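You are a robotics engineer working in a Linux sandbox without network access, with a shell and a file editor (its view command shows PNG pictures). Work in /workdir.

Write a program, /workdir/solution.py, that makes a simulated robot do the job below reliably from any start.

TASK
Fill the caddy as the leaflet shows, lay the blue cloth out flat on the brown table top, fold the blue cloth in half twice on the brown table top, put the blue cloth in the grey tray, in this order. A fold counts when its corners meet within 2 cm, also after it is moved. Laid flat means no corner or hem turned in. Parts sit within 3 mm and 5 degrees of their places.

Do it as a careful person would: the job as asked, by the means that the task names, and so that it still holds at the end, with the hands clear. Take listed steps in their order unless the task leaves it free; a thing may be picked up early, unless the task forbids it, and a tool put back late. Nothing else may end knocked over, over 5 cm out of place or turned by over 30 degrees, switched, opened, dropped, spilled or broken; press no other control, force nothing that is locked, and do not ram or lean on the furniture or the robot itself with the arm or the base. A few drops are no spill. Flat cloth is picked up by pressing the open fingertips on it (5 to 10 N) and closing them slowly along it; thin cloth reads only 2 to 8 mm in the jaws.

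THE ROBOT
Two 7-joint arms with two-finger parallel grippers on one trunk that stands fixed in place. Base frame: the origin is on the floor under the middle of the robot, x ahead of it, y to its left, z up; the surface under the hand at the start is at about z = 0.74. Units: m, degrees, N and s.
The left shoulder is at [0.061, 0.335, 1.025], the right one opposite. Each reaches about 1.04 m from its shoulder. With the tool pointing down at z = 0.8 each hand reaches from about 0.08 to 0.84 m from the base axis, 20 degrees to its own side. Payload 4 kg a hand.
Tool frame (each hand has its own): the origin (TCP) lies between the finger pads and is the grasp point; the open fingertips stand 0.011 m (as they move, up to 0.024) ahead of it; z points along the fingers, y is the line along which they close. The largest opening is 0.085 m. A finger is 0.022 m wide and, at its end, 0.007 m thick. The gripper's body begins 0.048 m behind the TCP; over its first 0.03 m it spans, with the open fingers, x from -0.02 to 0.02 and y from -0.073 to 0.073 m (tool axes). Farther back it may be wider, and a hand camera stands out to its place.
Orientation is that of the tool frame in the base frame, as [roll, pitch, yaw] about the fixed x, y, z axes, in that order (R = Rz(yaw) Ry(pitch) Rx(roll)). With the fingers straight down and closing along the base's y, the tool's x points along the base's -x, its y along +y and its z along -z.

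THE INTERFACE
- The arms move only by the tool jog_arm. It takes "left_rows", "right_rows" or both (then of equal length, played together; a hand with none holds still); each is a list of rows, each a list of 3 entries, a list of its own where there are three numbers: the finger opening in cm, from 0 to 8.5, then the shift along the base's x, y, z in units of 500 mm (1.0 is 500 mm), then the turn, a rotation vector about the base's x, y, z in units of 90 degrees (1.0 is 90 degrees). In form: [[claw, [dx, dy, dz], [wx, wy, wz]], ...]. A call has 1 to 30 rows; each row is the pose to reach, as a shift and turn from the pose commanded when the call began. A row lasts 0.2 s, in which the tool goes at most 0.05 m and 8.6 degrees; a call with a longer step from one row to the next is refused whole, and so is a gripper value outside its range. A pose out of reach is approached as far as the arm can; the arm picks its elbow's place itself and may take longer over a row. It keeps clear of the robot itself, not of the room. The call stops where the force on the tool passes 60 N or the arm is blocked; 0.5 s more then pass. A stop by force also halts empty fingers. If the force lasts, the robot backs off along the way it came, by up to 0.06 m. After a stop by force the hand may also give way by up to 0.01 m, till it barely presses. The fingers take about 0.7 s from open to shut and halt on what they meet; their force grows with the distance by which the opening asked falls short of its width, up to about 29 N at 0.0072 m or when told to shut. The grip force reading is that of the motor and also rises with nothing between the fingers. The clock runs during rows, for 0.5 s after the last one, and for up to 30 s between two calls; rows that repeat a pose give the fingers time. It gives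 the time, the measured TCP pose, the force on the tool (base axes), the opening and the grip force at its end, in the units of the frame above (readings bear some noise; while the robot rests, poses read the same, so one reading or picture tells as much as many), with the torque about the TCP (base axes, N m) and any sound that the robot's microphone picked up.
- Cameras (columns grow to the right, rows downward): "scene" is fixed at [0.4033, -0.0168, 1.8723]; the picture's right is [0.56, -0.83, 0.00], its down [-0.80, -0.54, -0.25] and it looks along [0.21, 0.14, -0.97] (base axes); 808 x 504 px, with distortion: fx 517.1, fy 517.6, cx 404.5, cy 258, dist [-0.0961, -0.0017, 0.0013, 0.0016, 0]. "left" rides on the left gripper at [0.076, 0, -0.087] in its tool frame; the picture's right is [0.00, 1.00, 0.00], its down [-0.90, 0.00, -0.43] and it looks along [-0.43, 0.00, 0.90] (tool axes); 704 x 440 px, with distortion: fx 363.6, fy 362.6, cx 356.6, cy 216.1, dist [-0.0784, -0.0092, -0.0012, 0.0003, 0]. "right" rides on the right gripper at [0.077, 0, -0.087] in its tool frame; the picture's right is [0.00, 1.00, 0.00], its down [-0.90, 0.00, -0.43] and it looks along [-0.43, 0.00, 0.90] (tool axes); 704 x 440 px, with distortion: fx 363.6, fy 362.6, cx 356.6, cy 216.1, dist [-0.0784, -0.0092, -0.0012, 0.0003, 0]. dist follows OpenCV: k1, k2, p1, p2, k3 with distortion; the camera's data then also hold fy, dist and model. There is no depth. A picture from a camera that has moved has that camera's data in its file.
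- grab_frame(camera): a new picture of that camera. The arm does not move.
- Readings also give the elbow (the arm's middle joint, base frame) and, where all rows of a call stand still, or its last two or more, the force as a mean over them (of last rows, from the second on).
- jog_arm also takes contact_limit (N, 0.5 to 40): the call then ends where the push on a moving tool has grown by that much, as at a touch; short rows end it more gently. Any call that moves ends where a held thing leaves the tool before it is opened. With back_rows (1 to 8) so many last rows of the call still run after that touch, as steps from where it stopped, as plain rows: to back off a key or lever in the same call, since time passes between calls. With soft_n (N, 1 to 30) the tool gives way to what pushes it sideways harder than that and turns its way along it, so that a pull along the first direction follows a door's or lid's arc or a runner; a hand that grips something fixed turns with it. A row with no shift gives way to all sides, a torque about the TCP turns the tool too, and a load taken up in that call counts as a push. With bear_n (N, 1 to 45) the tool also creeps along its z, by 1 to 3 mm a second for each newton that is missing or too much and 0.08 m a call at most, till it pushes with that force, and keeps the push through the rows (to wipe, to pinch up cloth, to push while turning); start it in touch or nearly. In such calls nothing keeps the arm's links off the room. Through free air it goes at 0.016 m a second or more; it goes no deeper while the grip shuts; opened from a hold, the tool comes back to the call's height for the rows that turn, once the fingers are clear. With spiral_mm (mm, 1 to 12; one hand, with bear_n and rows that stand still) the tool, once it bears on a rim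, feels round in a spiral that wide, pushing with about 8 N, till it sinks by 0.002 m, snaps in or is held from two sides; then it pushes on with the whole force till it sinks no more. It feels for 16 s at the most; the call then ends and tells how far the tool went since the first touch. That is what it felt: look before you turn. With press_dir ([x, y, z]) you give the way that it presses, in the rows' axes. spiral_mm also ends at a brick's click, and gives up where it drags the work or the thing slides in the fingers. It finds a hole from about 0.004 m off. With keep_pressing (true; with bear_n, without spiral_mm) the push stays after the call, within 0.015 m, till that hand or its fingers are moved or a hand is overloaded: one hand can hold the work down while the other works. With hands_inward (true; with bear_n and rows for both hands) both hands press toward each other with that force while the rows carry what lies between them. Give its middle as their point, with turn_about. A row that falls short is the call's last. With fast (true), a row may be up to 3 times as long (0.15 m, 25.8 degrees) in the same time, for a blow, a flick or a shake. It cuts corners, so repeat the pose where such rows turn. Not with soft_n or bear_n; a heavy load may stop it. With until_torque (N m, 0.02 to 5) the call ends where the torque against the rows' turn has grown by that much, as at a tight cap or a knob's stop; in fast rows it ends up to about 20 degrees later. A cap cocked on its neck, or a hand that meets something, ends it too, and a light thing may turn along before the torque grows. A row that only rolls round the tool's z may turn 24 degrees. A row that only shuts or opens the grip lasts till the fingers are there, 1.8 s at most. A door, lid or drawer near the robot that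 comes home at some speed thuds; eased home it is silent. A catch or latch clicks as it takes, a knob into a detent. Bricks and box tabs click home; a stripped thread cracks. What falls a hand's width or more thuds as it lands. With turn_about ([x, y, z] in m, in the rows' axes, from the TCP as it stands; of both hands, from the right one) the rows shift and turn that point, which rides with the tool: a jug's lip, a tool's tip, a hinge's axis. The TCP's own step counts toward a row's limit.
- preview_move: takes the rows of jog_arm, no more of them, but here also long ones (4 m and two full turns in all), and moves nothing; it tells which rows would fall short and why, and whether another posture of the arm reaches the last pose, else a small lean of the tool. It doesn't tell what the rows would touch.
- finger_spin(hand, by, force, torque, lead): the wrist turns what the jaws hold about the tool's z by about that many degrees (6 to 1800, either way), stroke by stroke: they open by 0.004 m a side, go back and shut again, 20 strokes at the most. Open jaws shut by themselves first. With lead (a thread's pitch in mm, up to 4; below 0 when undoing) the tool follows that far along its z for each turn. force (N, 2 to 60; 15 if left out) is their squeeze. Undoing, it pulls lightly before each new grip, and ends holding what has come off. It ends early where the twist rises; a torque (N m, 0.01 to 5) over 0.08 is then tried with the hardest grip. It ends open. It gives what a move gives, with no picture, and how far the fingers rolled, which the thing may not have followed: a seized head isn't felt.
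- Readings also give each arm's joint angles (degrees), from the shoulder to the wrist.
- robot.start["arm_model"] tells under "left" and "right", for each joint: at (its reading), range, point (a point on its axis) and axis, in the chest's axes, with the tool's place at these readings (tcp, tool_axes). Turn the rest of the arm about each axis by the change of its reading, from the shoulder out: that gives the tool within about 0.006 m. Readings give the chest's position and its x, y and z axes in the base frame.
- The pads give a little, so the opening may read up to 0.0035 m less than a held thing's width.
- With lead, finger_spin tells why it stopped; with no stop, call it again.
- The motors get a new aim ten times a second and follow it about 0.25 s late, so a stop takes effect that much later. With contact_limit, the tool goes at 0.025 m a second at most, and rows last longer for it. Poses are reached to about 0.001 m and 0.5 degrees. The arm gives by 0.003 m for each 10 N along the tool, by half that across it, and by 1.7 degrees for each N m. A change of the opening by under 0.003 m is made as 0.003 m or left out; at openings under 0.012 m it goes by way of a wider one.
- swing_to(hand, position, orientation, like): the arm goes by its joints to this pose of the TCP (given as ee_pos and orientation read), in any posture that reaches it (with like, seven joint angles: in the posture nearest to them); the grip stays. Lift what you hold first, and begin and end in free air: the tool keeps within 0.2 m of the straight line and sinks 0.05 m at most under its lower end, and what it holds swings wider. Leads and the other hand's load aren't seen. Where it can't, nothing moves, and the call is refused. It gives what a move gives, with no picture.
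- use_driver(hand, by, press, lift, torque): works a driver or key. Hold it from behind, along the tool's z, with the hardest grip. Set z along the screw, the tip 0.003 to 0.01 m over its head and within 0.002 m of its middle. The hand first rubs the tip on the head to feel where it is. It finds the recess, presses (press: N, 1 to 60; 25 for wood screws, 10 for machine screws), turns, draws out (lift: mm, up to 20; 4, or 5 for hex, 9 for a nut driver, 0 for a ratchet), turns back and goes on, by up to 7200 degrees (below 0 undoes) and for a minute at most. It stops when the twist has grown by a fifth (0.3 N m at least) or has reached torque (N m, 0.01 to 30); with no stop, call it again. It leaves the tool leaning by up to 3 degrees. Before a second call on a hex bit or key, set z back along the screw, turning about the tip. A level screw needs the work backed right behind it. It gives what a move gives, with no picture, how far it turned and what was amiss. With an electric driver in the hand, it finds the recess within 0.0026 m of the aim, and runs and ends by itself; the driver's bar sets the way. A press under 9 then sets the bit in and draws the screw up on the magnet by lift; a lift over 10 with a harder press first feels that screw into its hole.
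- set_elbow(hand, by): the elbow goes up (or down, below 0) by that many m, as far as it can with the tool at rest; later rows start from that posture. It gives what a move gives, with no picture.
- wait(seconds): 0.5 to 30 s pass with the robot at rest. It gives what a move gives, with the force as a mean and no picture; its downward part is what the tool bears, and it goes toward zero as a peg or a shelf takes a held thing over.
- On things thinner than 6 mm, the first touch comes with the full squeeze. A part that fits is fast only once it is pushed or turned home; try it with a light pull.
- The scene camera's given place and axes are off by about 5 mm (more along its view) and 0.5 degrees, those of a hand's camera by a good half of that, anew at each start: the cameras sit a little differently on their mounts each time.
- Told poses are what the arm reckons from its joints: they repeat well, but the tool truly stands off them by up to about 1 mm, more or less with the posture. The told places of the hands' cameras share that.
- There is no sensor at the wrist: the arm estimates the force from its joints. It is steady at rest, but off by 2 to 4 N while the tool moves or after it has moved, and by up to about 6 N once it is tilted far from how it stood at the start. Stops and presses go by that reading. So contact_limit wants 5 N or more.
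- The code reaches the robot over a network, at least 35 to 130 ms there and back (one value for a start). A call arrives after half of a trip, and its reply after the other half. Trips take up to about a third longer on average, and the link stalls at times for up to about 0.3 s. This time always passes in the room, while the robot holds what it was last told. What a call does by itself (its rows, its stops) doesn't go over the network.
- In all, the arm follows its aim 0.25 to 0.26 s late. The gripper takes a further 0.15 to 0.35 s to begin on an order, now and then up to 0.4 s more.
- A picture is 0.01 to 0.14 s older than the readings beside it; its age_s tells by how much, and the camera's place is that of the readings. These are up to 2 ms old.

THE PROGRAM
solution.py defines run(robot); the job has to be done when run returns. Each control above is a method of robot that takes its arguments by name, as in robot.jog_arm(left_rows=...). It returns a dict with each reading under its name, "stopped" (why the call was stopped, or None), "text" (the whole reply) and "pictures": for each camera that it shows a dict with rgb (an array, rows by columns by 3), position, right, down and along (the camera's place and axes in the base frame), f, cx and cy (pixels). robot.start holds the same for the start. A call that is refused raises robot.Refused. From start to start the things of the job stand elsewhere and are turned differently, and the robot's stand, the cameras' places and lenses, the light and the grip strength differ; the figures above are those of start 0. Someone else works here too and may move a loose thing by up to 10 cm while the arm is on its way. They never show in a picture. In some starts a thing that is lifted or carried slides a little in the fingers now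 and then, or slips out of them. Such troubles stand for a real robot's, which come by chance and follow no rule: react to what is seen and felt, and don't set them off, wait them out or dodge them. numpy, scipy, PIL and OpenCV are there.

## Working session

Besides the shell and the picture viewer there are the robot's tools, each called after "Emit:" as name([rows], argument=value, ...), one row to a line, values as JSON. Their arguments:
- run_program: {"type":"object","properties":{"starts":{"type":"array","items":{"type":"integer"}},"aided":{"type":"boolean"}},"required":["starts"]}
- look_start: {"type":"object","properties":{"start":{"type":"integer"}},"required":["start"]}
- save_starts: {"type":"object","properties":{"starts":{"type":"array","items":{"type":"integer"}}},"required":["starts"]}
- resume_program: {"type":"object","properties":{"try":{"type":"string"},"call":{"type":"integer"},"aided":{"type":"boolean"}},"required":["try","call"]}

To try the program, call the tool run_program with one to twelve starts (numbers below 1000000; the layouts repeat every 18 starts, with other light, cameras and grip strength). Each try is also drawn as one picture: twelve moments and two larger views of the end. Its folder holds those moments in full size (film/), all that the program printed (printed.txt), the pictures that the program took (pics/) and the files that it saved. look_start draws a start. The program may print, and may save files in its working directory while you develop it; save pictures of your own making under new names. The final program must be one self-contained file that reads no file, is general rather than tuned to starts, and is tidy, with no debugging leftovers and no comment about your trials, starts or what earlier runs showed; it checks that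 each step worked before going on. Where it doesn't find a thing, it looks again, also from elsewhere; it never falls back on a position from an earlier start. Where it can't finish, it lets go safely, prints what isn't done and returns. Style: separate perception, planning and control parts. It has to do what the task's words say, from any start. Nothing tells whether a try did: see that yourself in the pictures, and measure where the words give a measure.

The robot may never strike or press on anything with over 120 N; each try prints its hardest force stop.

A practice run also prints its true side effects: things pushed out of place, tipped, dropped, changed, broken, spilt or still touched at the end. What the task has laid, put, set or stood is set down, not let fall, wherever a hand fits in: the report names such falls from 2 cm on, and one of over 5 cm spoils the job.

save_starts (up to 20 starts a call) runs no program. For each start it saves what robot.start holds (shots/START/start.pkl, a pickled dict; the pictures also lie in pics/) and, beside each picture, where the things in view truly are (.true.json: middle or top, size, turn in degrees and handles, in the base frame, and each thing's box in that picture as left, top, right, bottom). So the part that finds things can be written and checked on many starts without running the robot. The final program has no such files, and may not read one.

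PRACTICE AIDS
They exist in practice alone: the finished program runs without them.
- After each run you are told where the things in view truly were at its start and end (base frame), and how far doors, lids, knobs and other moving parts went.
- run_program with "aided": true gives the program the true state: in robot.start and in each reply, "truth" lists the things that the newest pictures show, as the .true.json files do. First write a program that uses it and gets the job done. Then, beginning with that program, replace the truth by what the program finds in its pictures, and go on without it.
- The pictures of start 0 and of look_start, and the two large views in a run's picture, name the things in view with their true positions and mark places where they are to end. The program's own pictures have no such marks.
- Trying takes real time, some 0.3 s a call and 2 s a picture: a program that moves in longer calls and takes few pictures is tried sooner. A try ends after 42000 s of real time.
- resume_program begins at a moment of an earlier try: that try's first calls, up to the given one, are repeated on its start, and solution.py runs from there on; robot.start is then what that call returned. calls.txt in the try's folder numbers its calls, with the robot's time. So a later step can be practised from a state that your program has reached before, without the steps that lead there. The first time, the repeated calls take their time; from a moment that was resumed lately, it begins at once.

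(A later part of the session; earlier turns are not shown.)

```bash
cd /workdir; cat src/60_control.py src/82_tray_job.py src/90_run.py src/40_reach.py
```

```text
# ---------------------------------------------------------------- control

class Arms:
    """Moves both arms along poses and keeps their latest readings."""

    def __init__(self, robot):
        self.robot = robot
        self.reading = robot.start
        self.jaws = {h: min(OPEN, 100 * self.opening(h)) if self.opening(h) > 0.012 else 0.0 for h in HANDS}

    def pose(self, hand):
        pos = self.reading[hand + "_ee_pos"]
        rotation = Rotation.from_euler("xyz", self.reading[hand + "_orientation"], degrees=True)
        last_joint = self.reading[hand + "_joint angles"][6]
        return pose_of(pos, rotation, free_yaw(hand, pos) + (last_joint if hand == "right" else -last_joint))

    def opening(self, hand):
        return self.reading[hand + "_opening"]

    def holds(self, hand):
        return self.opening(hand) - self.jaws[hand] / 100 > 0.0011

    def force(self, hand):
        return np.array(self.reading[hand + "_force"])

    def jog(self, rows, **options):
        """One call; rows gives each hand's (pose, jaws) row by row. Returns why it stopped."""
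        arguments = {}
        for hand, steps in rows.items():
            now = self.pose(hand)
            back = now.rotation.inv()
            arguments[hand + "_rows"] = [[float(jaws), ((pose.pos - now.pos) / 0.5).tolist(),
                                          ((pose.rotation * back).as_rotvec(degrees=True) / 90).tolist()]
                                         for pose, jaws in steps]
            self.jaws[hand] = steps[-1][1]
        self.reading = self.robot.jog_arm(**arguments, **options)
        return self.reading["stopped"]

    def follow(self, paths, jaws=None, step=0.04, turn=8.0, hold=0, **options):
        """Takes the hands through their waypoints in step with each other. Returns why it stopped."""
        jaws = {h: self.jaws[h] if jaws is None else jaws for h in paths}
        legs = max(map(len, paths.values()))
        paths = {h: [self.pose(h), *p] + [p[-1]] * (legs - len(p)) for h, p in paths.items()}
        rows = {h: [] for h in paths}
        for i in range(legs):
            length = max(max(norm(p[i + 1].pos - p[i].pos) / step, p[i].turn_to(p[i + 1]) / turn) for p in paths.values())
            count = math.ceil(max(length, 1e-6 * (i == 0)))
            for h, p in paths.items():
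                rows[h] += [p[i].toward(p[i + 1], (k + 1) / count) for k in range(count)]
        rows = {h: r + r[-1:] * hold for h, r in rows.items()}
        total, done = max(map(len, rows.values())), 0
        while done < total:
            end = min(total, done + 30)
            for h, r in rows.items():
                now = self.pose(h)
                end = next((k for k in range(done + 1, end) if now.turn_to(r[k]) > 170), end)
            stopped = self.jog({h: [(p, jaws[h]) for p in r[done:end]] for h, r in rows.items()}, **options)
            if stopped:
                return stopped
            for h, r in rows.items():
                if norm(r[end - 1].pos - self.pose(h).pos) > 0.012 or r[end - 1].turn_to(self.pose(h)) > 5:
                    return f"the {h} arm fell short"
            done = end
        return None

    def go(self, paths, **options):
        """As follow, for moves that have to arrive."""
        stopped = self.follow(paths, **options)
        if stopped:
            raise Trouble(stopped)

    def set_jaws(self, hands, jaws):
        self.jog({h: [(self.pose(h), jaws)] for h in hands})

    def travel(self, goals, jaws=None, over=0.0):
        """A quick move through free air, first up to the height over. If an arm falls short, both begin anew."""
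        for last_try in (False, True):
            paths = travel_paths({h: self.pose(h) for h in goals}, goals, over)
            stopped = self.follow(paths, jaws=jaws, step=0.08, turn=20, fast=True, hold=1)
            if not stopped:
                return
            if last_try or "fell short" not in stopped:
                raise Trouble(stopped)
            self.unwind(HANDS)

    def is_wound(self, hand):
        """Whether the shoulder is turned to the back, where it soon meets its stop."""
        swivel, tilt = self.reading[hand + "_joint angles"][:2]
        return tilt < 0 or abs(swivel) > 110

    def unwind(self, hands):
        """Lifts these hands and swings them to their resting places with the elbows up and ahead."""
        for hand in hands:
            if self.pose(hand).pos[2] < 0.95:
                self.follow({hand: [within_reach(hand, self.pose(hand).at_height(0.97))]})
        for hand in sorted(hands, key=lambda h: norm(self.pose(h).xy - RESTING[h].xy)):
            self.reading = self.robot.swing_to(hand=hand, position=RESTING[hand].pos.tolist(), like=EASY_JOINTS,
                                               orientation=RESTING[hand].rotation.as_euler("xyz", degrees=True).tolist())

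    def let_go(self):
        """Sets down whatever the hands hold, and lifts them clear."""
        for hand in HANDS:
            if self.holds(hand):
                self.follow({hand: [self.pose(hand).at_height(TOUCH)]}, step=0.02, contact_limit=6)
            if self.pose(hand).pos[2] < 0.89:
                self.set_jaws([hand], min(OPEN, max(self.jaws[hand], 100 * self.opening(hand) + 1.0, 3.0)))
                self.follow({hand: [self.pose(hand).at_height(0.9)]})
        self.set_jaws(HANDS, OPEN)

    def lower(self, hand, pose, step=0.004):
        """Moves gently toward the pose till something is touched. Returns how far above it the hand stopped."""
        stopped = self.follow({hand: [pose]}, step=step, contact_limit=5.5)
        if stopped and "left the tool" in stopped:
            raise Trouble(stopped)
        return self.pose(hand).pos[2] - pose.pos[2]

    def bear(self, slides, openings, push):
        """Presses the fingertips down, then goes through these openings while each hand slides so far."""
        openings = [openings[0]] * 2 + list(openings)
        shares = [0.0] * 2 + list(np.linspace(0, 1, len(openings) - 2))
        # A hair's shift from row to row keeps the rows from waiting for the fingers.
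        self.jog({h: [(self.pose(h).shifted(share * np.asarray(slide)).shifted([0.00015 * (k % 2)]), jaws)
                      for k, (share, jaws) in enumerate(zip(shares, openings))] for h, slide in slides.items()}, bear_n=push)

    def rise(self, hands, by):
        return self.follow({h: [self.pose(h).shifted([0, 0, by])] for h in hands}, step=0.025)


class Eyes:
    """Takes pictures with the hands' cameras."""

    def __init__(self, arms):
        self.arms = arms
        self.mounts = {h: None for h in HANDS}

    def picture(self, hand):
        return self.arms.robot.grab_frame(camera=hand)["pictures"][hand]

    def view(self, hand, picture):
        mount = self.mounts[hand]
        return View(picture, np.zeros(6) if mount is None else mount, self.arms.opening(hand))

    def look(self, hand):
        return self.view(hand, self.picture(hand))

    def survey(self, hands=HANDS, attempt=0):
        """Views of the whole table from high up; each attempt looks from elsewhere.
        The first one with open fingers also finds how the cameras sit."""
        x, ys = SURVEYS[attempt % len(SURVEYS)]
        pictures = {h: [] for h in hands}
        for y in ys:
            self.arms.travel({h: tool_pose(h, [x, SIDE[h] * y, 1.07], -90 * SIDE[h]) for h in hands}, over=1.04)
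            for h in hands:
                pictures[h].append(self.picture(h))
        for h in hands:
            if self.mounts[h] is None and self.arms.jaws[h] == OPEN:
                self.mounts[h] = find_mount(pictures[h], self.arms.pose(h), self.arms.opening(h))
        return [self.view(h, picture) for h in hands for picture in pictures[h]]

    def search(self, what, find, hands=HANDS, views=None):
        """What find makes of a survey, looking again from elsewhere till it finds something."""
        for attempt in range(len(SURVEYS)):
            found = find(self.survey(hands, attempt) if attempt or not views else views)
            if found is not None:
                return found
        raise Trouble(f"the {what} is not to be seen")


# ---------------------------------------------------------------- the job: the tray

class TrayWork:
    """Slides the tray by its near rim: out of the cloth's way, and back to its own place."""

    def __init__(self, arms, eyes, views):
        self.arms, self.eyes = arms, eyes
        self.home = self.place = eyes.search("tray", lambda seen: find_tray(seen, TABLE_GRID), views=views)

    def look(self):
        grid = Grid(self.place.xy - 0.3, self.place.xy + 0.3, 0.002)
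        views = []
        for pose in tray_view_poses(self.place):
            self.arms.travel({"right": pose}, OPEN, over=0.95)
            views.append(self.eyes.look("right"))
        self.place = find_tray(views, grid) or self.eyes.search("tray", lambda seen: find_tray(seen, TABLE_GRID))

    def is_at(self, goal):
        return norm(self.place.xy - goal.xy) < 0.015 and abs(nearest_angle(self.place.yaw - goal.yaw, 0, 90)) < 6

    def slide_to(self, goal):
        self.arms.travel({"left": RESTING["left"]}, over=0.95)
        for _ in range(4):
            self.look()
            if self.is_at(goal):
                return
            start, *path = sliding_path(self.place, goal)
            self.arms.travel({"right": start.at_height(0.82)}, 3.2, over=0.9)
            if not self.arms.follow({"right": [start]}, step=0.015, contact_limit=8):
                self.arms.set_jaws(["right"], 0.0)
                if self.arms.opening("right") > 0.0012:
                    self.arms.follow({"right": path}, step=0.025, turn=4)
                    self.place = goal
                self.arms.set_jaws(["right"], 2.0)
            self.arms.go({"right": [self.arms.pose("right").at_height(0.84)]})
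        raise Trouble("the tray won't slide to its place")


# ---------------------------------------------------------------- the job

STEPS = ("fill the caddy", "lay the cloth flat", "fold it twice", "put it in the tray")


class Job:
    """Works through the steps, and counts each once it is seen to be done."""

    ATTEMPTS = 5

    def __init__(self, arms):
        self.arms, self.eyes, self.done = arms, Eyes(arms), 0

    def do(self):
        caddy = CaddyWork(self.arms, self.eyes)
        self.arms.unwind([h for h in HANDS if self.arms.is_wound(h)])
        views = self.eyes.survey()
        self.arms.travel({"right": RESTING["right"]})
        caddy.fill(views)
        self.done = 1
        views = self.eyes.survey()
        tray = TrayWork(self.arms, self.eyes, views)
        heap = self.eyes.search("cloth", lambda seen: find_heap(seen, TABLE_GRID), views=views)
        layout = plan_layout(views, caddy.caddy, caddy.posts(), tray.place, find_cloth(views, heap))
        hands = ClothHands(self.arms, self.eyes, layout.area, heap)
        self.do_cloth(hands, tray, layout)
        tray.slide_to(tray.home)
        hands.whereabouts = tray.place.xy
        if not lies_in(hands.look(), tray.place):
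            raise Trouble("the cloth has left the tray")
        self.done = 4

    def do_cloth(self, hands, tray, layout):
        for attempt in range(self.ATTEMPTS):
            spreading, folding = Spreading(hands, layout.posts), Folding(hands, tray, layout.fold_place)
            self.done = 1
            try:
                if attempt:
                    spreading.take_off(tray.place)
                tray.slide_to(layout.parking)
                cloth = spreading.lay_flat()
                self.done = 2
                cloth = folding.fold_twice(cloth)
                self.done = 3
                return folding.into_tray(cloth)
            except Trouble as trouble:
                print(f"cloth: {trouble}")
                hands.set_down()
        raise Trouble(f"it failed {self.ATTEMPTS} times")


def run(robot):
    arms = Arms(robot)
    job = Job(arms)
    try:
        job.do()
    except (Trouble, robot.Refused) as trouble:
        print(f"not done: {', '.join(STEPS[job.done:])} ({trouble})")
        arms.let_go()
    arms.follow({h: [within_reach(h, arms.pose(h).at_height(1.0))] for h in HANDS})
# ---------------------------------------------------------------- planning: reach and clearance

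# Balls (tool frame, radius) that wrap the knuckles, the camera, the gripper's body and the wrist.
HAND_BALLS = np.array([[0, -0.04, -0.04, 0.022], [0, 0.04, -0.04, 0.022], [0.08, -0.028, -0.1, 0.024],
                       [0.08, 0.028, -0.1, 0.024], [0, 0, -0.1, 0.046], [0, 0, -0.2, 0.048], [0, 0, -0.3, 0.052]])


def free_yaw(hand, xy):
    """The yaw at which the last wrist joint stands in the middle of its range."""
    return bearing(np.asarray(xy)[:2] - SHOULDER[hand][:2]) - 180.0


def reach_margin(hand, pose):
    """Roughly how far (m) the pose lies inside what the arm can do with its elbow up and ahead."""
    along = pose.rotation.apply([0, 0, 1.0])
    wrist = pose.pos - HAND_LENGTH * along - SHOULDER[hand]
    span = norm(wrist)
    if not 0.26 < span < 0.71:
        return min(span - 0.26, 0.71 - span)
    out = wrist / span
    up = unit(np.array([0, 0, 1.0]) - out[2] * out)
    ahead = (UPPER_ARM ** 2 - FOREARM ** 2 + span ** 2) / (2 * span)
    elbow = ahead * out + math.sqrt(UPPER_ARM ** 2 - ahead ** 2) * up
    bend = math.degrees(math.acos(np.clip(unit(wrist - elbow) @ along, -1, 1)))
    return min(span - 0.26, 0.71 - span, (112 - bend) * 0.003, elbow[:2] @ unit(wrist[:2]) - 0.09)


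def within_reach(hand, pose, line=None):
    """The pose, leant as far as the arm needs: along this line, or else along that from the shoulder."""
    outward = unit(pose.xy - SHOULDER[hand][:2] if line is None else line)
    best = (-math.inf, pose)
    for extra in range(42) if norm(pose.xy - SHOULDER[hand][:2]) > 0.48 else range(0, -25, -1):
        leant = replace(pose, lean=tuple(np.add(pose.lean, extra * outward)))
        margin = reach_margin(hand, leant)
        if margin > 0:
            return leant
        best = max(best, (margin, leant), key=lambda option: option[0])
    return best[1]


def turned_pose(hand, pos, yaw, line=None):
    """Fingers down at pos, turned toward this yaw as far as the wrist goes."""
    middle = free_yaw(hand, pos)
    return within_reach(hand, Pose(np.array(pos, float), float(np.clip(yaw, middle - WRIST_TURN, middle + WRIST_TURN))), line)


def tool_pose(hand, pos, yaw, period=360.0):
    """As turned_pose, for a yaw that may be reached either way round."""
    return turned_pose(hand, pos, nearest_angle(yaw, free_yaw(hand, pos), period))


def hand_balls(pose):
    return pose.pos + pose.rotation.apply(HAND_BALLS[:, :3]), HAND_BALLS[:, 3]


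def gap_between_hands(one, other):
    (a, radii), (b, _) = hand_balls(one), hand_balls(other)
    return float((np.linalg.norm(a[:, None] - b, axis=2) - radii[:, None] - radii).min())


def kept_apart(poses, least=0.26):
    """The poses, moved apart if need be, so that two hands can turn without their cameras meeting."""
    span = poses["left"].xy - poses["right"].xy if len(poses) == 2 else [least, 0]
    extra = max(0.0, least - norm(span)) / 2 * unit(span)
    return {h: turned_pose(h, pose.shifted(SIDE[h] * extra).pos, pose.yaw) if extra.any() else pose for h, pose in poses.items()}


def travel_paths(starts, goals, over):
    """Up to the height over, across and down to the goals."""
    rise, arrive = ({h: within_reach(h, p.at_height(over)) if over > p.pos[2] else p for h, p in poses.items()}
                    for poses in (starts, goals))
    halfway = {h: rise[h].toward(arrive[h], 0.5) for h in goals}
    halfway = {h: turned_pose(h, p.pos, p.yaw) for h, p in halfway.items()}
    return {h: [stage[h] for stage in (rise, kept_apart(rise), kept_apart(halfway), kept_apart(arrive), arrive, goals)] for h in goals}


def gap_to_posts(pose, jaws, posts):
    """How near the hand comes to upright posts (x, y, radius, top)."""
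    if not len(posts):
        return math.inf
    posts = np.asarray(posts, float)
    fingers = np.array([[0, side * (jaws / 200 + 0.005), z] for side in (-1, 1) for z in (0.01, -0.015)])
    knuckles = np.array([[0, side * (jaws / 200 + 0.012), -0.04] for side in (-1, 1)])
    centres = pose.pos + pose.rotation.apply(np.vstack([fingers, knuckles, HAND_BALLS[:, :3]]))
    radii = np.r_[[0.012] * 4, [0.02] * 2, HAND_BALLS[:, 3]]
    beside = np.linalg.norm(centres[:, None, :2] - posts[:, :2], axis=2) - posts[:, 2]
    above = np.maximum(centres[:, 2:] - posts[:, 3], 0)
    return float((np.hypot(np.maximum(beside, 0), above) - radii[:, None]).min())
```

```bash
cd /workdir; cat src/20_view.py; cat dev/k7.py dev/h0.py dev/mk.sh dev/lg4.py
```

```text
# ---------------------------------------------------------------- perception: cameras

class View:
    """A picture and its camera. mount corrects the told place: a shift and a turn in the camera's axes."""

    def __init__(self, picture, mount=(0.0,) * 6, opening=OPEN / 100):
        told = np.array([picture["right"], picture["down"], picture["along"]], float)
        self.origin = np.asarray(picture["position"], float) + np.asarray(mount[:3]) @ told
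        self.axes = cv2.Rodrigues(np.asarray(mount[3:], float))[0] @ told
        self.matrix = np.array([[picture["f"], 0, picture["cx"]], [0, picture["fy"], picture["cy"]], [0, 0, 1.0]])
        self.distortion = np.asarray(picture["dist"], float)
        self.picture, self.opening = picture, opening

    @cached_property
    def rgb(self):
        return np.asarray(self.picture["rgb"], np.float32)

    @cached_property
    def gripper(self):
        """The pixels that the hand's own fingers may cover."""
        wide = np.array([(0.3, 0.11), (0.46, 0.11), (0.72, 0.38), (1.1, 0.4), (1.1, 0.7), (0.41, 0.7), (0.28, 0.32)])
        shut = np.array([(-0.01, 0.04), (0.11, 0.04), (0.24, 0.22), (0.85, 0.45), (0.85, 0.7), (-0.01, 0.7), (-0.01, 0.3)])
        finger = shut + (wide - shut) * self.opening / (OPEN / 100)
        mask = np.zeros(self.rgb.shape[:2], np.uint8)
        for side in (-1, 1):
            cv2.fillPoly(mask, [np.int32(finger * [side, 1] * self.matrix[0, 0] + self.matrix[:2, 2])], 1)
        return mask > 0

    @cached_property
    def tones(self):
        """Lightness, redness and yellowness against the brown of the table, which fills most of a picture."""
        red, green, blue = np.log(cv2.GaussianBlur(self.rgb, (0, 0), 0.8) + 4).transpose(2, 0, 1)
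        tones = np.dstack([green, red - green, green - blue])
        brown = (red > green) & (red < green + 0.3) & (green > blue) & ~self.gripper
        return tones - np.median(tones[brown if brown.any() else ~self.gripper], 0)

    def project(self, points):
        local = (np.asarray(points, float) - self.origin) @ self.axes.T
        depth = np.maximum(local[..., 2], 1e-3)
        x, y = local[..., 0] / depth, local[..., 1] / depth
        r2 = x * x + y * y
        k1, k2, p1, p2, k3 = self.distortion
        radial = 1 + r2 * (k1 + r2 * (k2 + r2 * k3))
        u = (x * radial + 2 * p1 * x * y + p2 * (r2 + 2 * x * x)) * self.matrix[0, 0] + self.matrix[0, 2]
        v = (y * radial + 2 * p2 * x * y + p1 * (r2 + 2 * y * y)) * self.matrix[1, 1] + self.matrix[1, 2]
        return np.where((r2 < 2.2)[..., None], np.stack([u, v], -1), -1000.0)

    def rays(self, pixels):
        pixels = np.asarray(pixels, float)
        flat = cv2.undistortPoints(pixels.reshape(-1, 1, 2), self.matrix, self.distortion).reshape(pixels.shape)
        return np.concatenate([flat, np.ones(flat.shape[:-1] + (1,))], -1) @ self.axes

    def on_level(self, pixels, z):
        rays = self.rays(pixels)
        return self.origin + rays * ((z - self.origin[2]) / rays[..., 2:])

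    def shows(self, points, border=3):
        pixels = self.project(points)
        rows, columns = self.picture["rgb"].shape[:2]
        return np.all((pixels > border) & (pixels < [columns - 1 - border, rows - 1 - border]), -1)

    def sample(self, image, points, outside=0.0):
        return read_pixels(image, self.project(points), outside)

    def seen(self, image, points):
        """As sample, with nan where the picture ends or the fingers are in the way."""
        return self.sample(np.where(self.gripper, np.nan, image).astype(np.float32), points, np.nan)


def read_pixels(image, pixels, outside=0.0):
    """The image at these (column, row) places."""
    places = np.asarray(pixels, np.float32)
    table = places.reshape(-1, places.shape[-2], 2)
    values = cv2.remap(image, table[..., 0], table[..., 1], cv2.INTER_LINEAR, borderValue=(outside,) * 4)
    return values.reshape(places.shape[:-1] + image.shape[2:])


class Grid:
    """A level raster whose rows run along x and whose columns run along y."""

    def __init__(self, low, high, pitch):
        self.low, self.pitch = np.array(low, float), pitch
        self.xy = np.stack(np.meshgrid(*(np.arange(a, b, pitch) for a, b in zip(low, high)), indexing="ij"), -1)
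        self.shape = self.xy.shape[:2]

    def level(self, z):
        return np.dstack([self.xy, np.full(self.shape, z)])

    def outline(self, mask):
        """The mask's outer edge, counter-clockwise in steps of one pitch."""
        contour = max(cv2.findContours(mask.astype(np.uint8), cv2.RETR_EXTERNAL, cv2.CHAIN_APPROX_NONE)[0], key=len)
        ring = ndimage.gaussian_filter1d(contour[:, 0, ::-1].astype(float), 1.2, axis=0, mode="wrap")
        if cv2.contourArea(ring.astype(np.float32), oriented=True) < 0:
            ring = ring[::-1]
        ring = np.vstack([ring, ring[:1]])
        length = np.r_[0, np.cumsum(np.linalg.norm(np.diff(ring, axis=0), axis=1))]
        even = np.column_stack([np.interp(np.arange(length[-1]), length, ring[:, k]) for k in (0, 1)])
        return self.low + even * self.pitch


def largest_patch(mask):
    labels, count = ndimage.label(mask)
    return labels == 1 + np.argmax(np.bincount(labels.ravel())[1:]) if count else mask


def edges_near(image, pixels, normals, reach):
    """Along each normal, where a grey image rises or a colour image changes most steeply, and how steeply."""
    steps = np.arange(-reach - 1, reach + 1.01, 0.25)
    profile = read_pixels(image, pixels[:, None] + steps[None, :, None] * normals[:, None], np.nan)
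    slope = np.nan_to_num(ndimage.gaussian_filter1d(profile, 3, axis=1, order=1, mode="nearest")) * 4
    if slope.ndim == 3:
        slope = np.linalg.norm(slope, axis=2)
    best = 4 + np.argmax(slope[:, 4:-4], 1)
    rows = np.arange(len(pixels))
    before, peak, after = (slope[rows, best + k] for k in (-2, 0, 2))
    fine = np.clip(0.25 * (before - after) / np.minimum(before - 2 * peak + after, -1e-9), -0.5, 0.5)
    return pixels + (steps[best] + fine)[:, None] * normals, peak


def fit_edges(views, images, model, start, spread, reaches):
    """Moves a model till its edges lie on those of the views' images, which are nan where something is in the way.
    model(values, view) gives points on its edges and the edges' directions; spread is how far the values
    may be off. Returns the values and the share of the points in sight that found their edge."""
    start, spread = np.asarray(start, float), np.asarray(spread, float)
    steps, share = np.zeros(len(start)), 0.0
    for reach in reaches:
        matches, sought = [], 0
        for view, image in zip(views, images):
            points, tangents = model(start + steps * spread, view)
            pixels = view.project(points)
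            normals = (view.project(points + 0.001 * tangents) - pixels)[:, ::-1] * [1, -1]
            normals /= np.maximum(np.linalg.norm(normals, axis=1, keepdims=True), 1e-9)
            found, steepness = edges_near(image, pixels, normals, reach)
            in_sight = view.shows(points, 6) & ~np.isnan(read_pixels(image, pixels)[:, 0])
            clear = in_sight & (steepness > 0.22)
            matches.append((view, clear, found[clear], normals[clear]))
            sought += in_sight.sum()
        if sum(match[1].sum() for match in matches) < 16:
            return start, 0.0

        def misfit(trial):
            return np.concatenate([np.sum((view.project(model(start + trial * spread, view)[0][clear]) - found) * normals, 1)
                                   for view, clear, found, normals in matches] + [0.5 * trial])

        fit = least_squares(misfit, steps, loss="cauchy", f_scale=max(0.7, reach / 5), max_nfev=12)
        steps, share = fit.x, np.sum(np.abs(fit.fun[:-len(start)]) < 1.2) / sought
    return start + steps * spread, float(share)


def edge_image(view, hidden=False):
    return np.where((view.gripper | hidden)[..., None], np.float32(np.nan), np.sqrt(view.rgb + 8))


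def box_edges(size, count, corner=0.008):
    """Points along a rectangle's sides, short of its corners, and the sides' directions."""
    points, tangents = [], []
    for along in (0, 1):
        for step, side in itertools.product(np.linspace(-1, 1, count[along]), (-1, 1)):
            points.append(np.roll([step * (size[along] / 2 - corner), side * size[1 - along] / 2], along))
            tangents.append(np.roll([1.0, 0.0], along))
    return np.array(points), np.array(tangents)


def fit_flat(views, images, edges, z, guess):
    """A level outline at the height z, fitted from a guess, and how well it fits."""
    def model(values, _):
        placed = Placed(values[:2], values[2])
        return at(placed.point(edges[0]), z), at(placed.way(edges[1]), 0)

    values, share = fit_edges(views, images, model, [*guess.xy, guess.yaw], [0.005, 0.005, 3], (9, 4, 2))
    return Placed(values[:2], float(values[2])), share


def mean_of(layers):
    """The mean over the first axis of what is not nan, and 0 where all is."""
    return np.nansum(layers, 0) / np.maximum(np.sum(~np.isnan(layers), 0), 1)


def best_match(grid, evidence, pattern, reach, yaws):
    """The score, place and yaw at which a pattern fits a raster of values from -1 to 1 best.
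    pattern(x, y) is 1 where they should be high, -1 where low and 0 elsewhere."""
    steps = np.arange(-round(reach / grid.pitch), round(reach / grid.pitch) + 1) * grid.pitch
    around = np.stack(np.meshgrid(steps, steps, indexing="ij"), -1)
    best = (-math.inf, None, None)
    for yaw in yaws:
        kernel = pattern(around @ direction(yaw), around @ direction(yaw + 90))
        kernel = np.where(kernel > 0, 0.5 / np.sum(kernel > 0), kernel * 0.5 / np.sum(kernel < 0))
        score = cv2.filter2D(np.float32(evidence), -1, np.float32(kernel), borderType=cv2.BORDER_CONSTANT)
        cell = np.unravel_index(np.argmax(score), score.shape)
        best = max(best, (float(score[cell]), grid.xy[cell], float(yaw)), key=lambda option: option[0])
    return best


def pad_edges(opening):
    """The straight pieces of a wide open hand's outline as its camera sees them: for each finger,
    (one end, other end, the way off the pad) in the tool frame. The pads' corners are rounded."""
    edges = []
    for side in (-1, 1):
        y, inward = side * opening / 2, [0, -side, 0]
        edges += [([-0.006, y, 0.0108], [0.005, y, 0.0108], inward),
                  ([-0.0114, y, -0.019], [-0.0114, y, 0.004], inward),
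                  ([0.0098, y + side * 0.0008, 0.0084], [0.0098, y + side * 0.0024, 0.0084], [1, 0, 0])]
    return np.array(edges, float)


def find_mount(pictures, pose, opening):
    """How a hand's camera really sits, from its own open fingers. pose belongs to the last picture."""
    light = np.max([np.asarray(p["rgb"], np.float32).mean(2) for p in pictures], 0)
    edges = pad_edges(opening) @ pose.rotation.as_matrix().T
    points = pose.pos + np.linspace(edges[:, 0], edges[:, 1], 10, axis=1)
    told = View(pictures[-1])
    pixels = told.project(points)
    normals = np.array([leftward(unit(edge[-1] - edge[0])) for edge in pixels])
    off_pad = told.project(points[:, 0] + 0.001 * edges[:, 2]) - pixels[:, 0]
    normals = np.repeat(normals * np.sign(np.sum(normals * off_pad, 1))[:, None], 10, 0)
    points, pixels = points.reshape(-1, 3), pixels.reshape(-1, 2)

    shifts = np.stack(np.meshgrid(np.arange(-36, 37), np.arange(-36, 37)), -1).reshape(-1, 1, 2)
    for finger in (slice(0, 30), slice(30, 60)):
        places, apart = pixels[finger] + shifts, 1.5 * normals[finger]
        contrast = np.log((read_pixels(light, places + apart) + 10) / (read_pixels(light, places - apart, 255) + 10))
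        pixels[finger] += shifts[np.argmax(np.minimum(contrast, 0.8).sum(1))]

    mount, spread = np.zeros(6), np.repeat([0.003, 0.003], 3)
    for reach in (3, 2, 1.5):
        found, _ = edges_near(light, pixels, normals, reach)

        def misfit(trial):
            across = np.sum((View(pictures[-1], trial * spread).project(points) - found) * normals, 1)
            return np.concatenate([across / 1.2, trial])

        fit = least_squares(misfit, mount / spread, loss="soft_l1")
        mount = fit.x * spread
        pixels = View(pictures[-1], mount).project(points)
    return mount if np.percentile(np.abs(fit.fun[:-6]), 75) < 1.1 else None


def zs(): return str((corners()[:,2]*1e3-740).round().astype(int).tolist()).replace(' ','')
def which(xy): return int(np.argmin(np.linalg.norm(corners()[:,:2]-xy,axis=1)))
_th=ClothHands.tip_heights
def tip_heights(self,cloth):
    r=_th(self,cloth); C=corners()
    log('  TIPS',*[f'c{which(k.xy)}:z{C[which(k.xy),2]*1e3-740:.0f}/{z*1e3:.0f},g{k.gap*1e3:.0f},in{(C[which(k.xy),:2]-k.point)@k.inward*1e3:.0f}' for k,z in zip(cloth.corners,r)]); return r
ClothHands.tip_heights=tip_heights
_un=ClothHands.uncurl
def uncurl(self,hand,stroke):
    u=unit(stroke[0].xy-stroke[-1].xy); pt=stroke[-1].xy-.03*u; k=which(pt); a=corners()[k]; _un(self,hand,stroke); eyes.look(hand); b=corners()[k]
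    log(f'  UNCURL c{k} in{(a[:2]-pt)@u*1e3:.0f} z{a[2]*1e3-740:.0f} -> in{(b[:2]-pt)@u*1e3:.0f} z{b[2]*1e3-740:.0f}')
ClothHands.uncurl=uncurl
_ft=Folding.fold_twice
def fold_twice(self,cloth):
    try: return _ft(self,cloth)
    finally: log(f'  F2 worst {worst():.0f}',uv(self.place+[0,.133]))
Folding.fold_twice=fold_twice
_di=Folding.draw_in
def draw_in(self,hold):
    _di(self,hold); log(f'  DRAWN worst {worst():.0f}',uv(self.tray.place.xy))
Folding.draw_in=draw_in
_undo=ClothHands.undo
def undo(self,hold):
    if hold.push==16: eyes.look('right'); log(f'  ARRIVED worst {worst():.0f} o{arms.opening("right")*1e3:.1f}')
    _undo(self,hold)
ClothHands.undo=undo
Job.ATTEMPTS=2
def diag():
    c=corners(); return f"D{norm(c[0]-c[2])*1e3:.0f},{norm(c[1]-c[3])*1e3:.0f} S{[round(norm(c[k]-c[k-3])*1e3) for k in range(4)]}".replace(', ',',')
def metrics(c): return f"sh {c.share:.2f}"+(f" L{(c.lengths*1e3).round().astype(int).tolist()} d{(c.diagonals*1e3).round().astype(int).tolist()} g{[(round(k.gap*1e3),round(k.angle)) for k in c.corners]} sw{[round(c.swerve(*s)*1e3) for s in c.sides]}".replace(', ',',') if all(k.gap<.04 and abs(k.angle-90)<32 for k in c.corners) else '')
_look=ClothHands.look
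def look(self):
    c=_look(self); SPY.say('LOOK '+metrics(c)+' '+(diag() if c.share>.8 else pairs()),[]); return c
ClothHands.look=look
def rel(h):
    c=corners(); p=arms.pose(h); d=np.linalg.norm(c-p.pos,axis=1); k=int(np.argmin(d))
    if d[k]>.09: return f"{h[0]}:{[round(p.rotation.inv().apply(q-p.pos)[1]*1e3) for q in c]}o{arms.opening(h)*1e3:.1f}".replace(' ','')
    return f"{h[0]}:c{k}{(p.rotation.inv().apply(c[k]-p.pos)*1e3).round().astype(int).tolist()}o{arms.opening(h)*1e3:.1f}y{p.yaw:.0f}".replace(' ','')
def after(cls,name,pics=False):
    f=getattr(cls,name)
    def g(self,*a,**k):
        r=f(self,*a,**k); hs=[h for h in HANDS if arms.jaws[h]==0 and arms.pose(h).pos[2]<1.045]
        log(' ',name,f'#{SPY.n}',f'{r:.3f}' if isinstance(r,float) else '',*[rel(h) for h in hs],pairs())
        if pics: snap(hs)
        return r
    setattr(cls,name,g)
ClothHands_take=ClothHands.take; after(ClothHands,'take',True); after(ClothHands,'stretch'); after(ClothHands,'lay',True)
spyfn('plan_work_area',lambda r,*a:r); spyfn('plan_pull',lambda r,e,by,p:f'{by*1e3:.0f}')
_do=Job.do
def do(self):
    global arms,eyes; arms,eyes=self.arms,self.eyes; _do(self); SPY.say('END '+pairs(),[])
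Job.do=do
def worst():
    c=corners(); return max(norm(c[i]-c[j]) for i,j in itertools.combinations(range(4),2))*1e3
def uv(o): return str(((corners()-at(o,.74))*1e3).round().astype(int).tolist()).replace(' ','')
_once=Folding.fold_once
def fold_once(self,cloth):
    log('FOLD1'); _once(self,cloth); log('  F1',pairs(),uv((arms.pose('left').xy+arms.pose('right').xy)/2))
Folding.fold_once=fold_once
spyfn('plan_fold_place',lambda r,*a:r.round(3))
_lay=ClothHands.lay
def lay(self,hold,st,width,behind):
    log('  LAY way',round(hold.way),'n',len(st)); return _lay(self,hold,st,width,behind)
ClothHands.lay=lay
_real=run
def run(robot):
    global SPY; SPY=Spy(robot); _real(SPY)
#!/bin/sh
# mk.sh NAME... : dev build; without truth it is the plain program
cd /workdir; F=""; for n in "$@"; do F="$F dev/$n.py"; done
cat src/*.py dev/hook.py dev/xl.py $F dev/tail.py > tmp/full.py; python3 dev/names.py tmp/full.py
cat dev/hook.py dev/xl.py $F dev/tail.py > tmp/devpart.py
python3 - <<'P'
import glob
s=''.join(open(f).read() for f in sorted(glob.glob('src/*.py')))
open('solution.py','w').write(s+'\n\nDEV = '+repr(open('tmp/devpart.py').read())+'''
plain_run = run


def run(robot):
    if "truth" not in robot.start:
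        return plain_run(robot)
    globals()["run"] = plain_run
    exec(DEV, globals())
    globals()["run"](robot)
''')
P
import sys,re
def zz(s): return re.sub(r'\[\[.*\]\]',lambda m:'z'+str([int(x.split(',')[2]) for x in m.group(0)[2:-2].split('],[')]).replace(' ',''),s)
for d in sys.argv[1:]:
    print('==',d); fold=False; line=[]; last=''
    def flush():
        if line: print('  ',' '.join(line)); line.clear()
    for l in open(d+'/log.txt'):
        l=l.rstrip()
        if re.match(r'mount|\s+stretch|\s+plan_work|\s+plan_fold',l): continue
        s=re.sub(r' d\[[0-9,]*\]','',l); s=re.sub(r' t\d+ rt\d+','',s); s=re.sub(r' l:\[[-0-9,]*\]',' l',s); s=re.sub(r' r:\[[-0-9,]*\]',' r',s); s=s.replace(', ',','); s=re.sub(r'\((-?\d+),\d+\)',r'\1',s); t=s.strip()
        if s.startswith('FOLD1'): flush(); print('  ',last); fold=True; continue
        if 'PRINT' in s or 'STOP' in s or 'Error' in s:
            flush(); print(s[:150]); fold=False if 'PRINT cloth' in s else fold; continue
        if fold:
            if s.startswith(('LOOK','END')): s=zz(s)
            if not t.lower().startswith(('lay','take')): print(s[:135])
        elif t.startswith('LAY'): line.append('>' if 'way 0' in s else '<' if 'way 180' in s else '^')
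        elif t.startswith('plan_pull'): line.append('p')
        elif t.startswith('TIPS'): line.append('T')
        elif t.startswith('UNCURL'): m=re.match(r'UNCURL c(\d) in(\S+) z(\S+) -> in(\S+) z(\S+)',t); line.append(f'U{m[1]}({m[2]},{m[3]}>{m[4]},{m[5]})')
        elif s.startswith('LOOK'): last=zz(s); line.append(s.split()[2][1:] if s.split()[2][0]=='0' else s.split()[2])
    flush()
```

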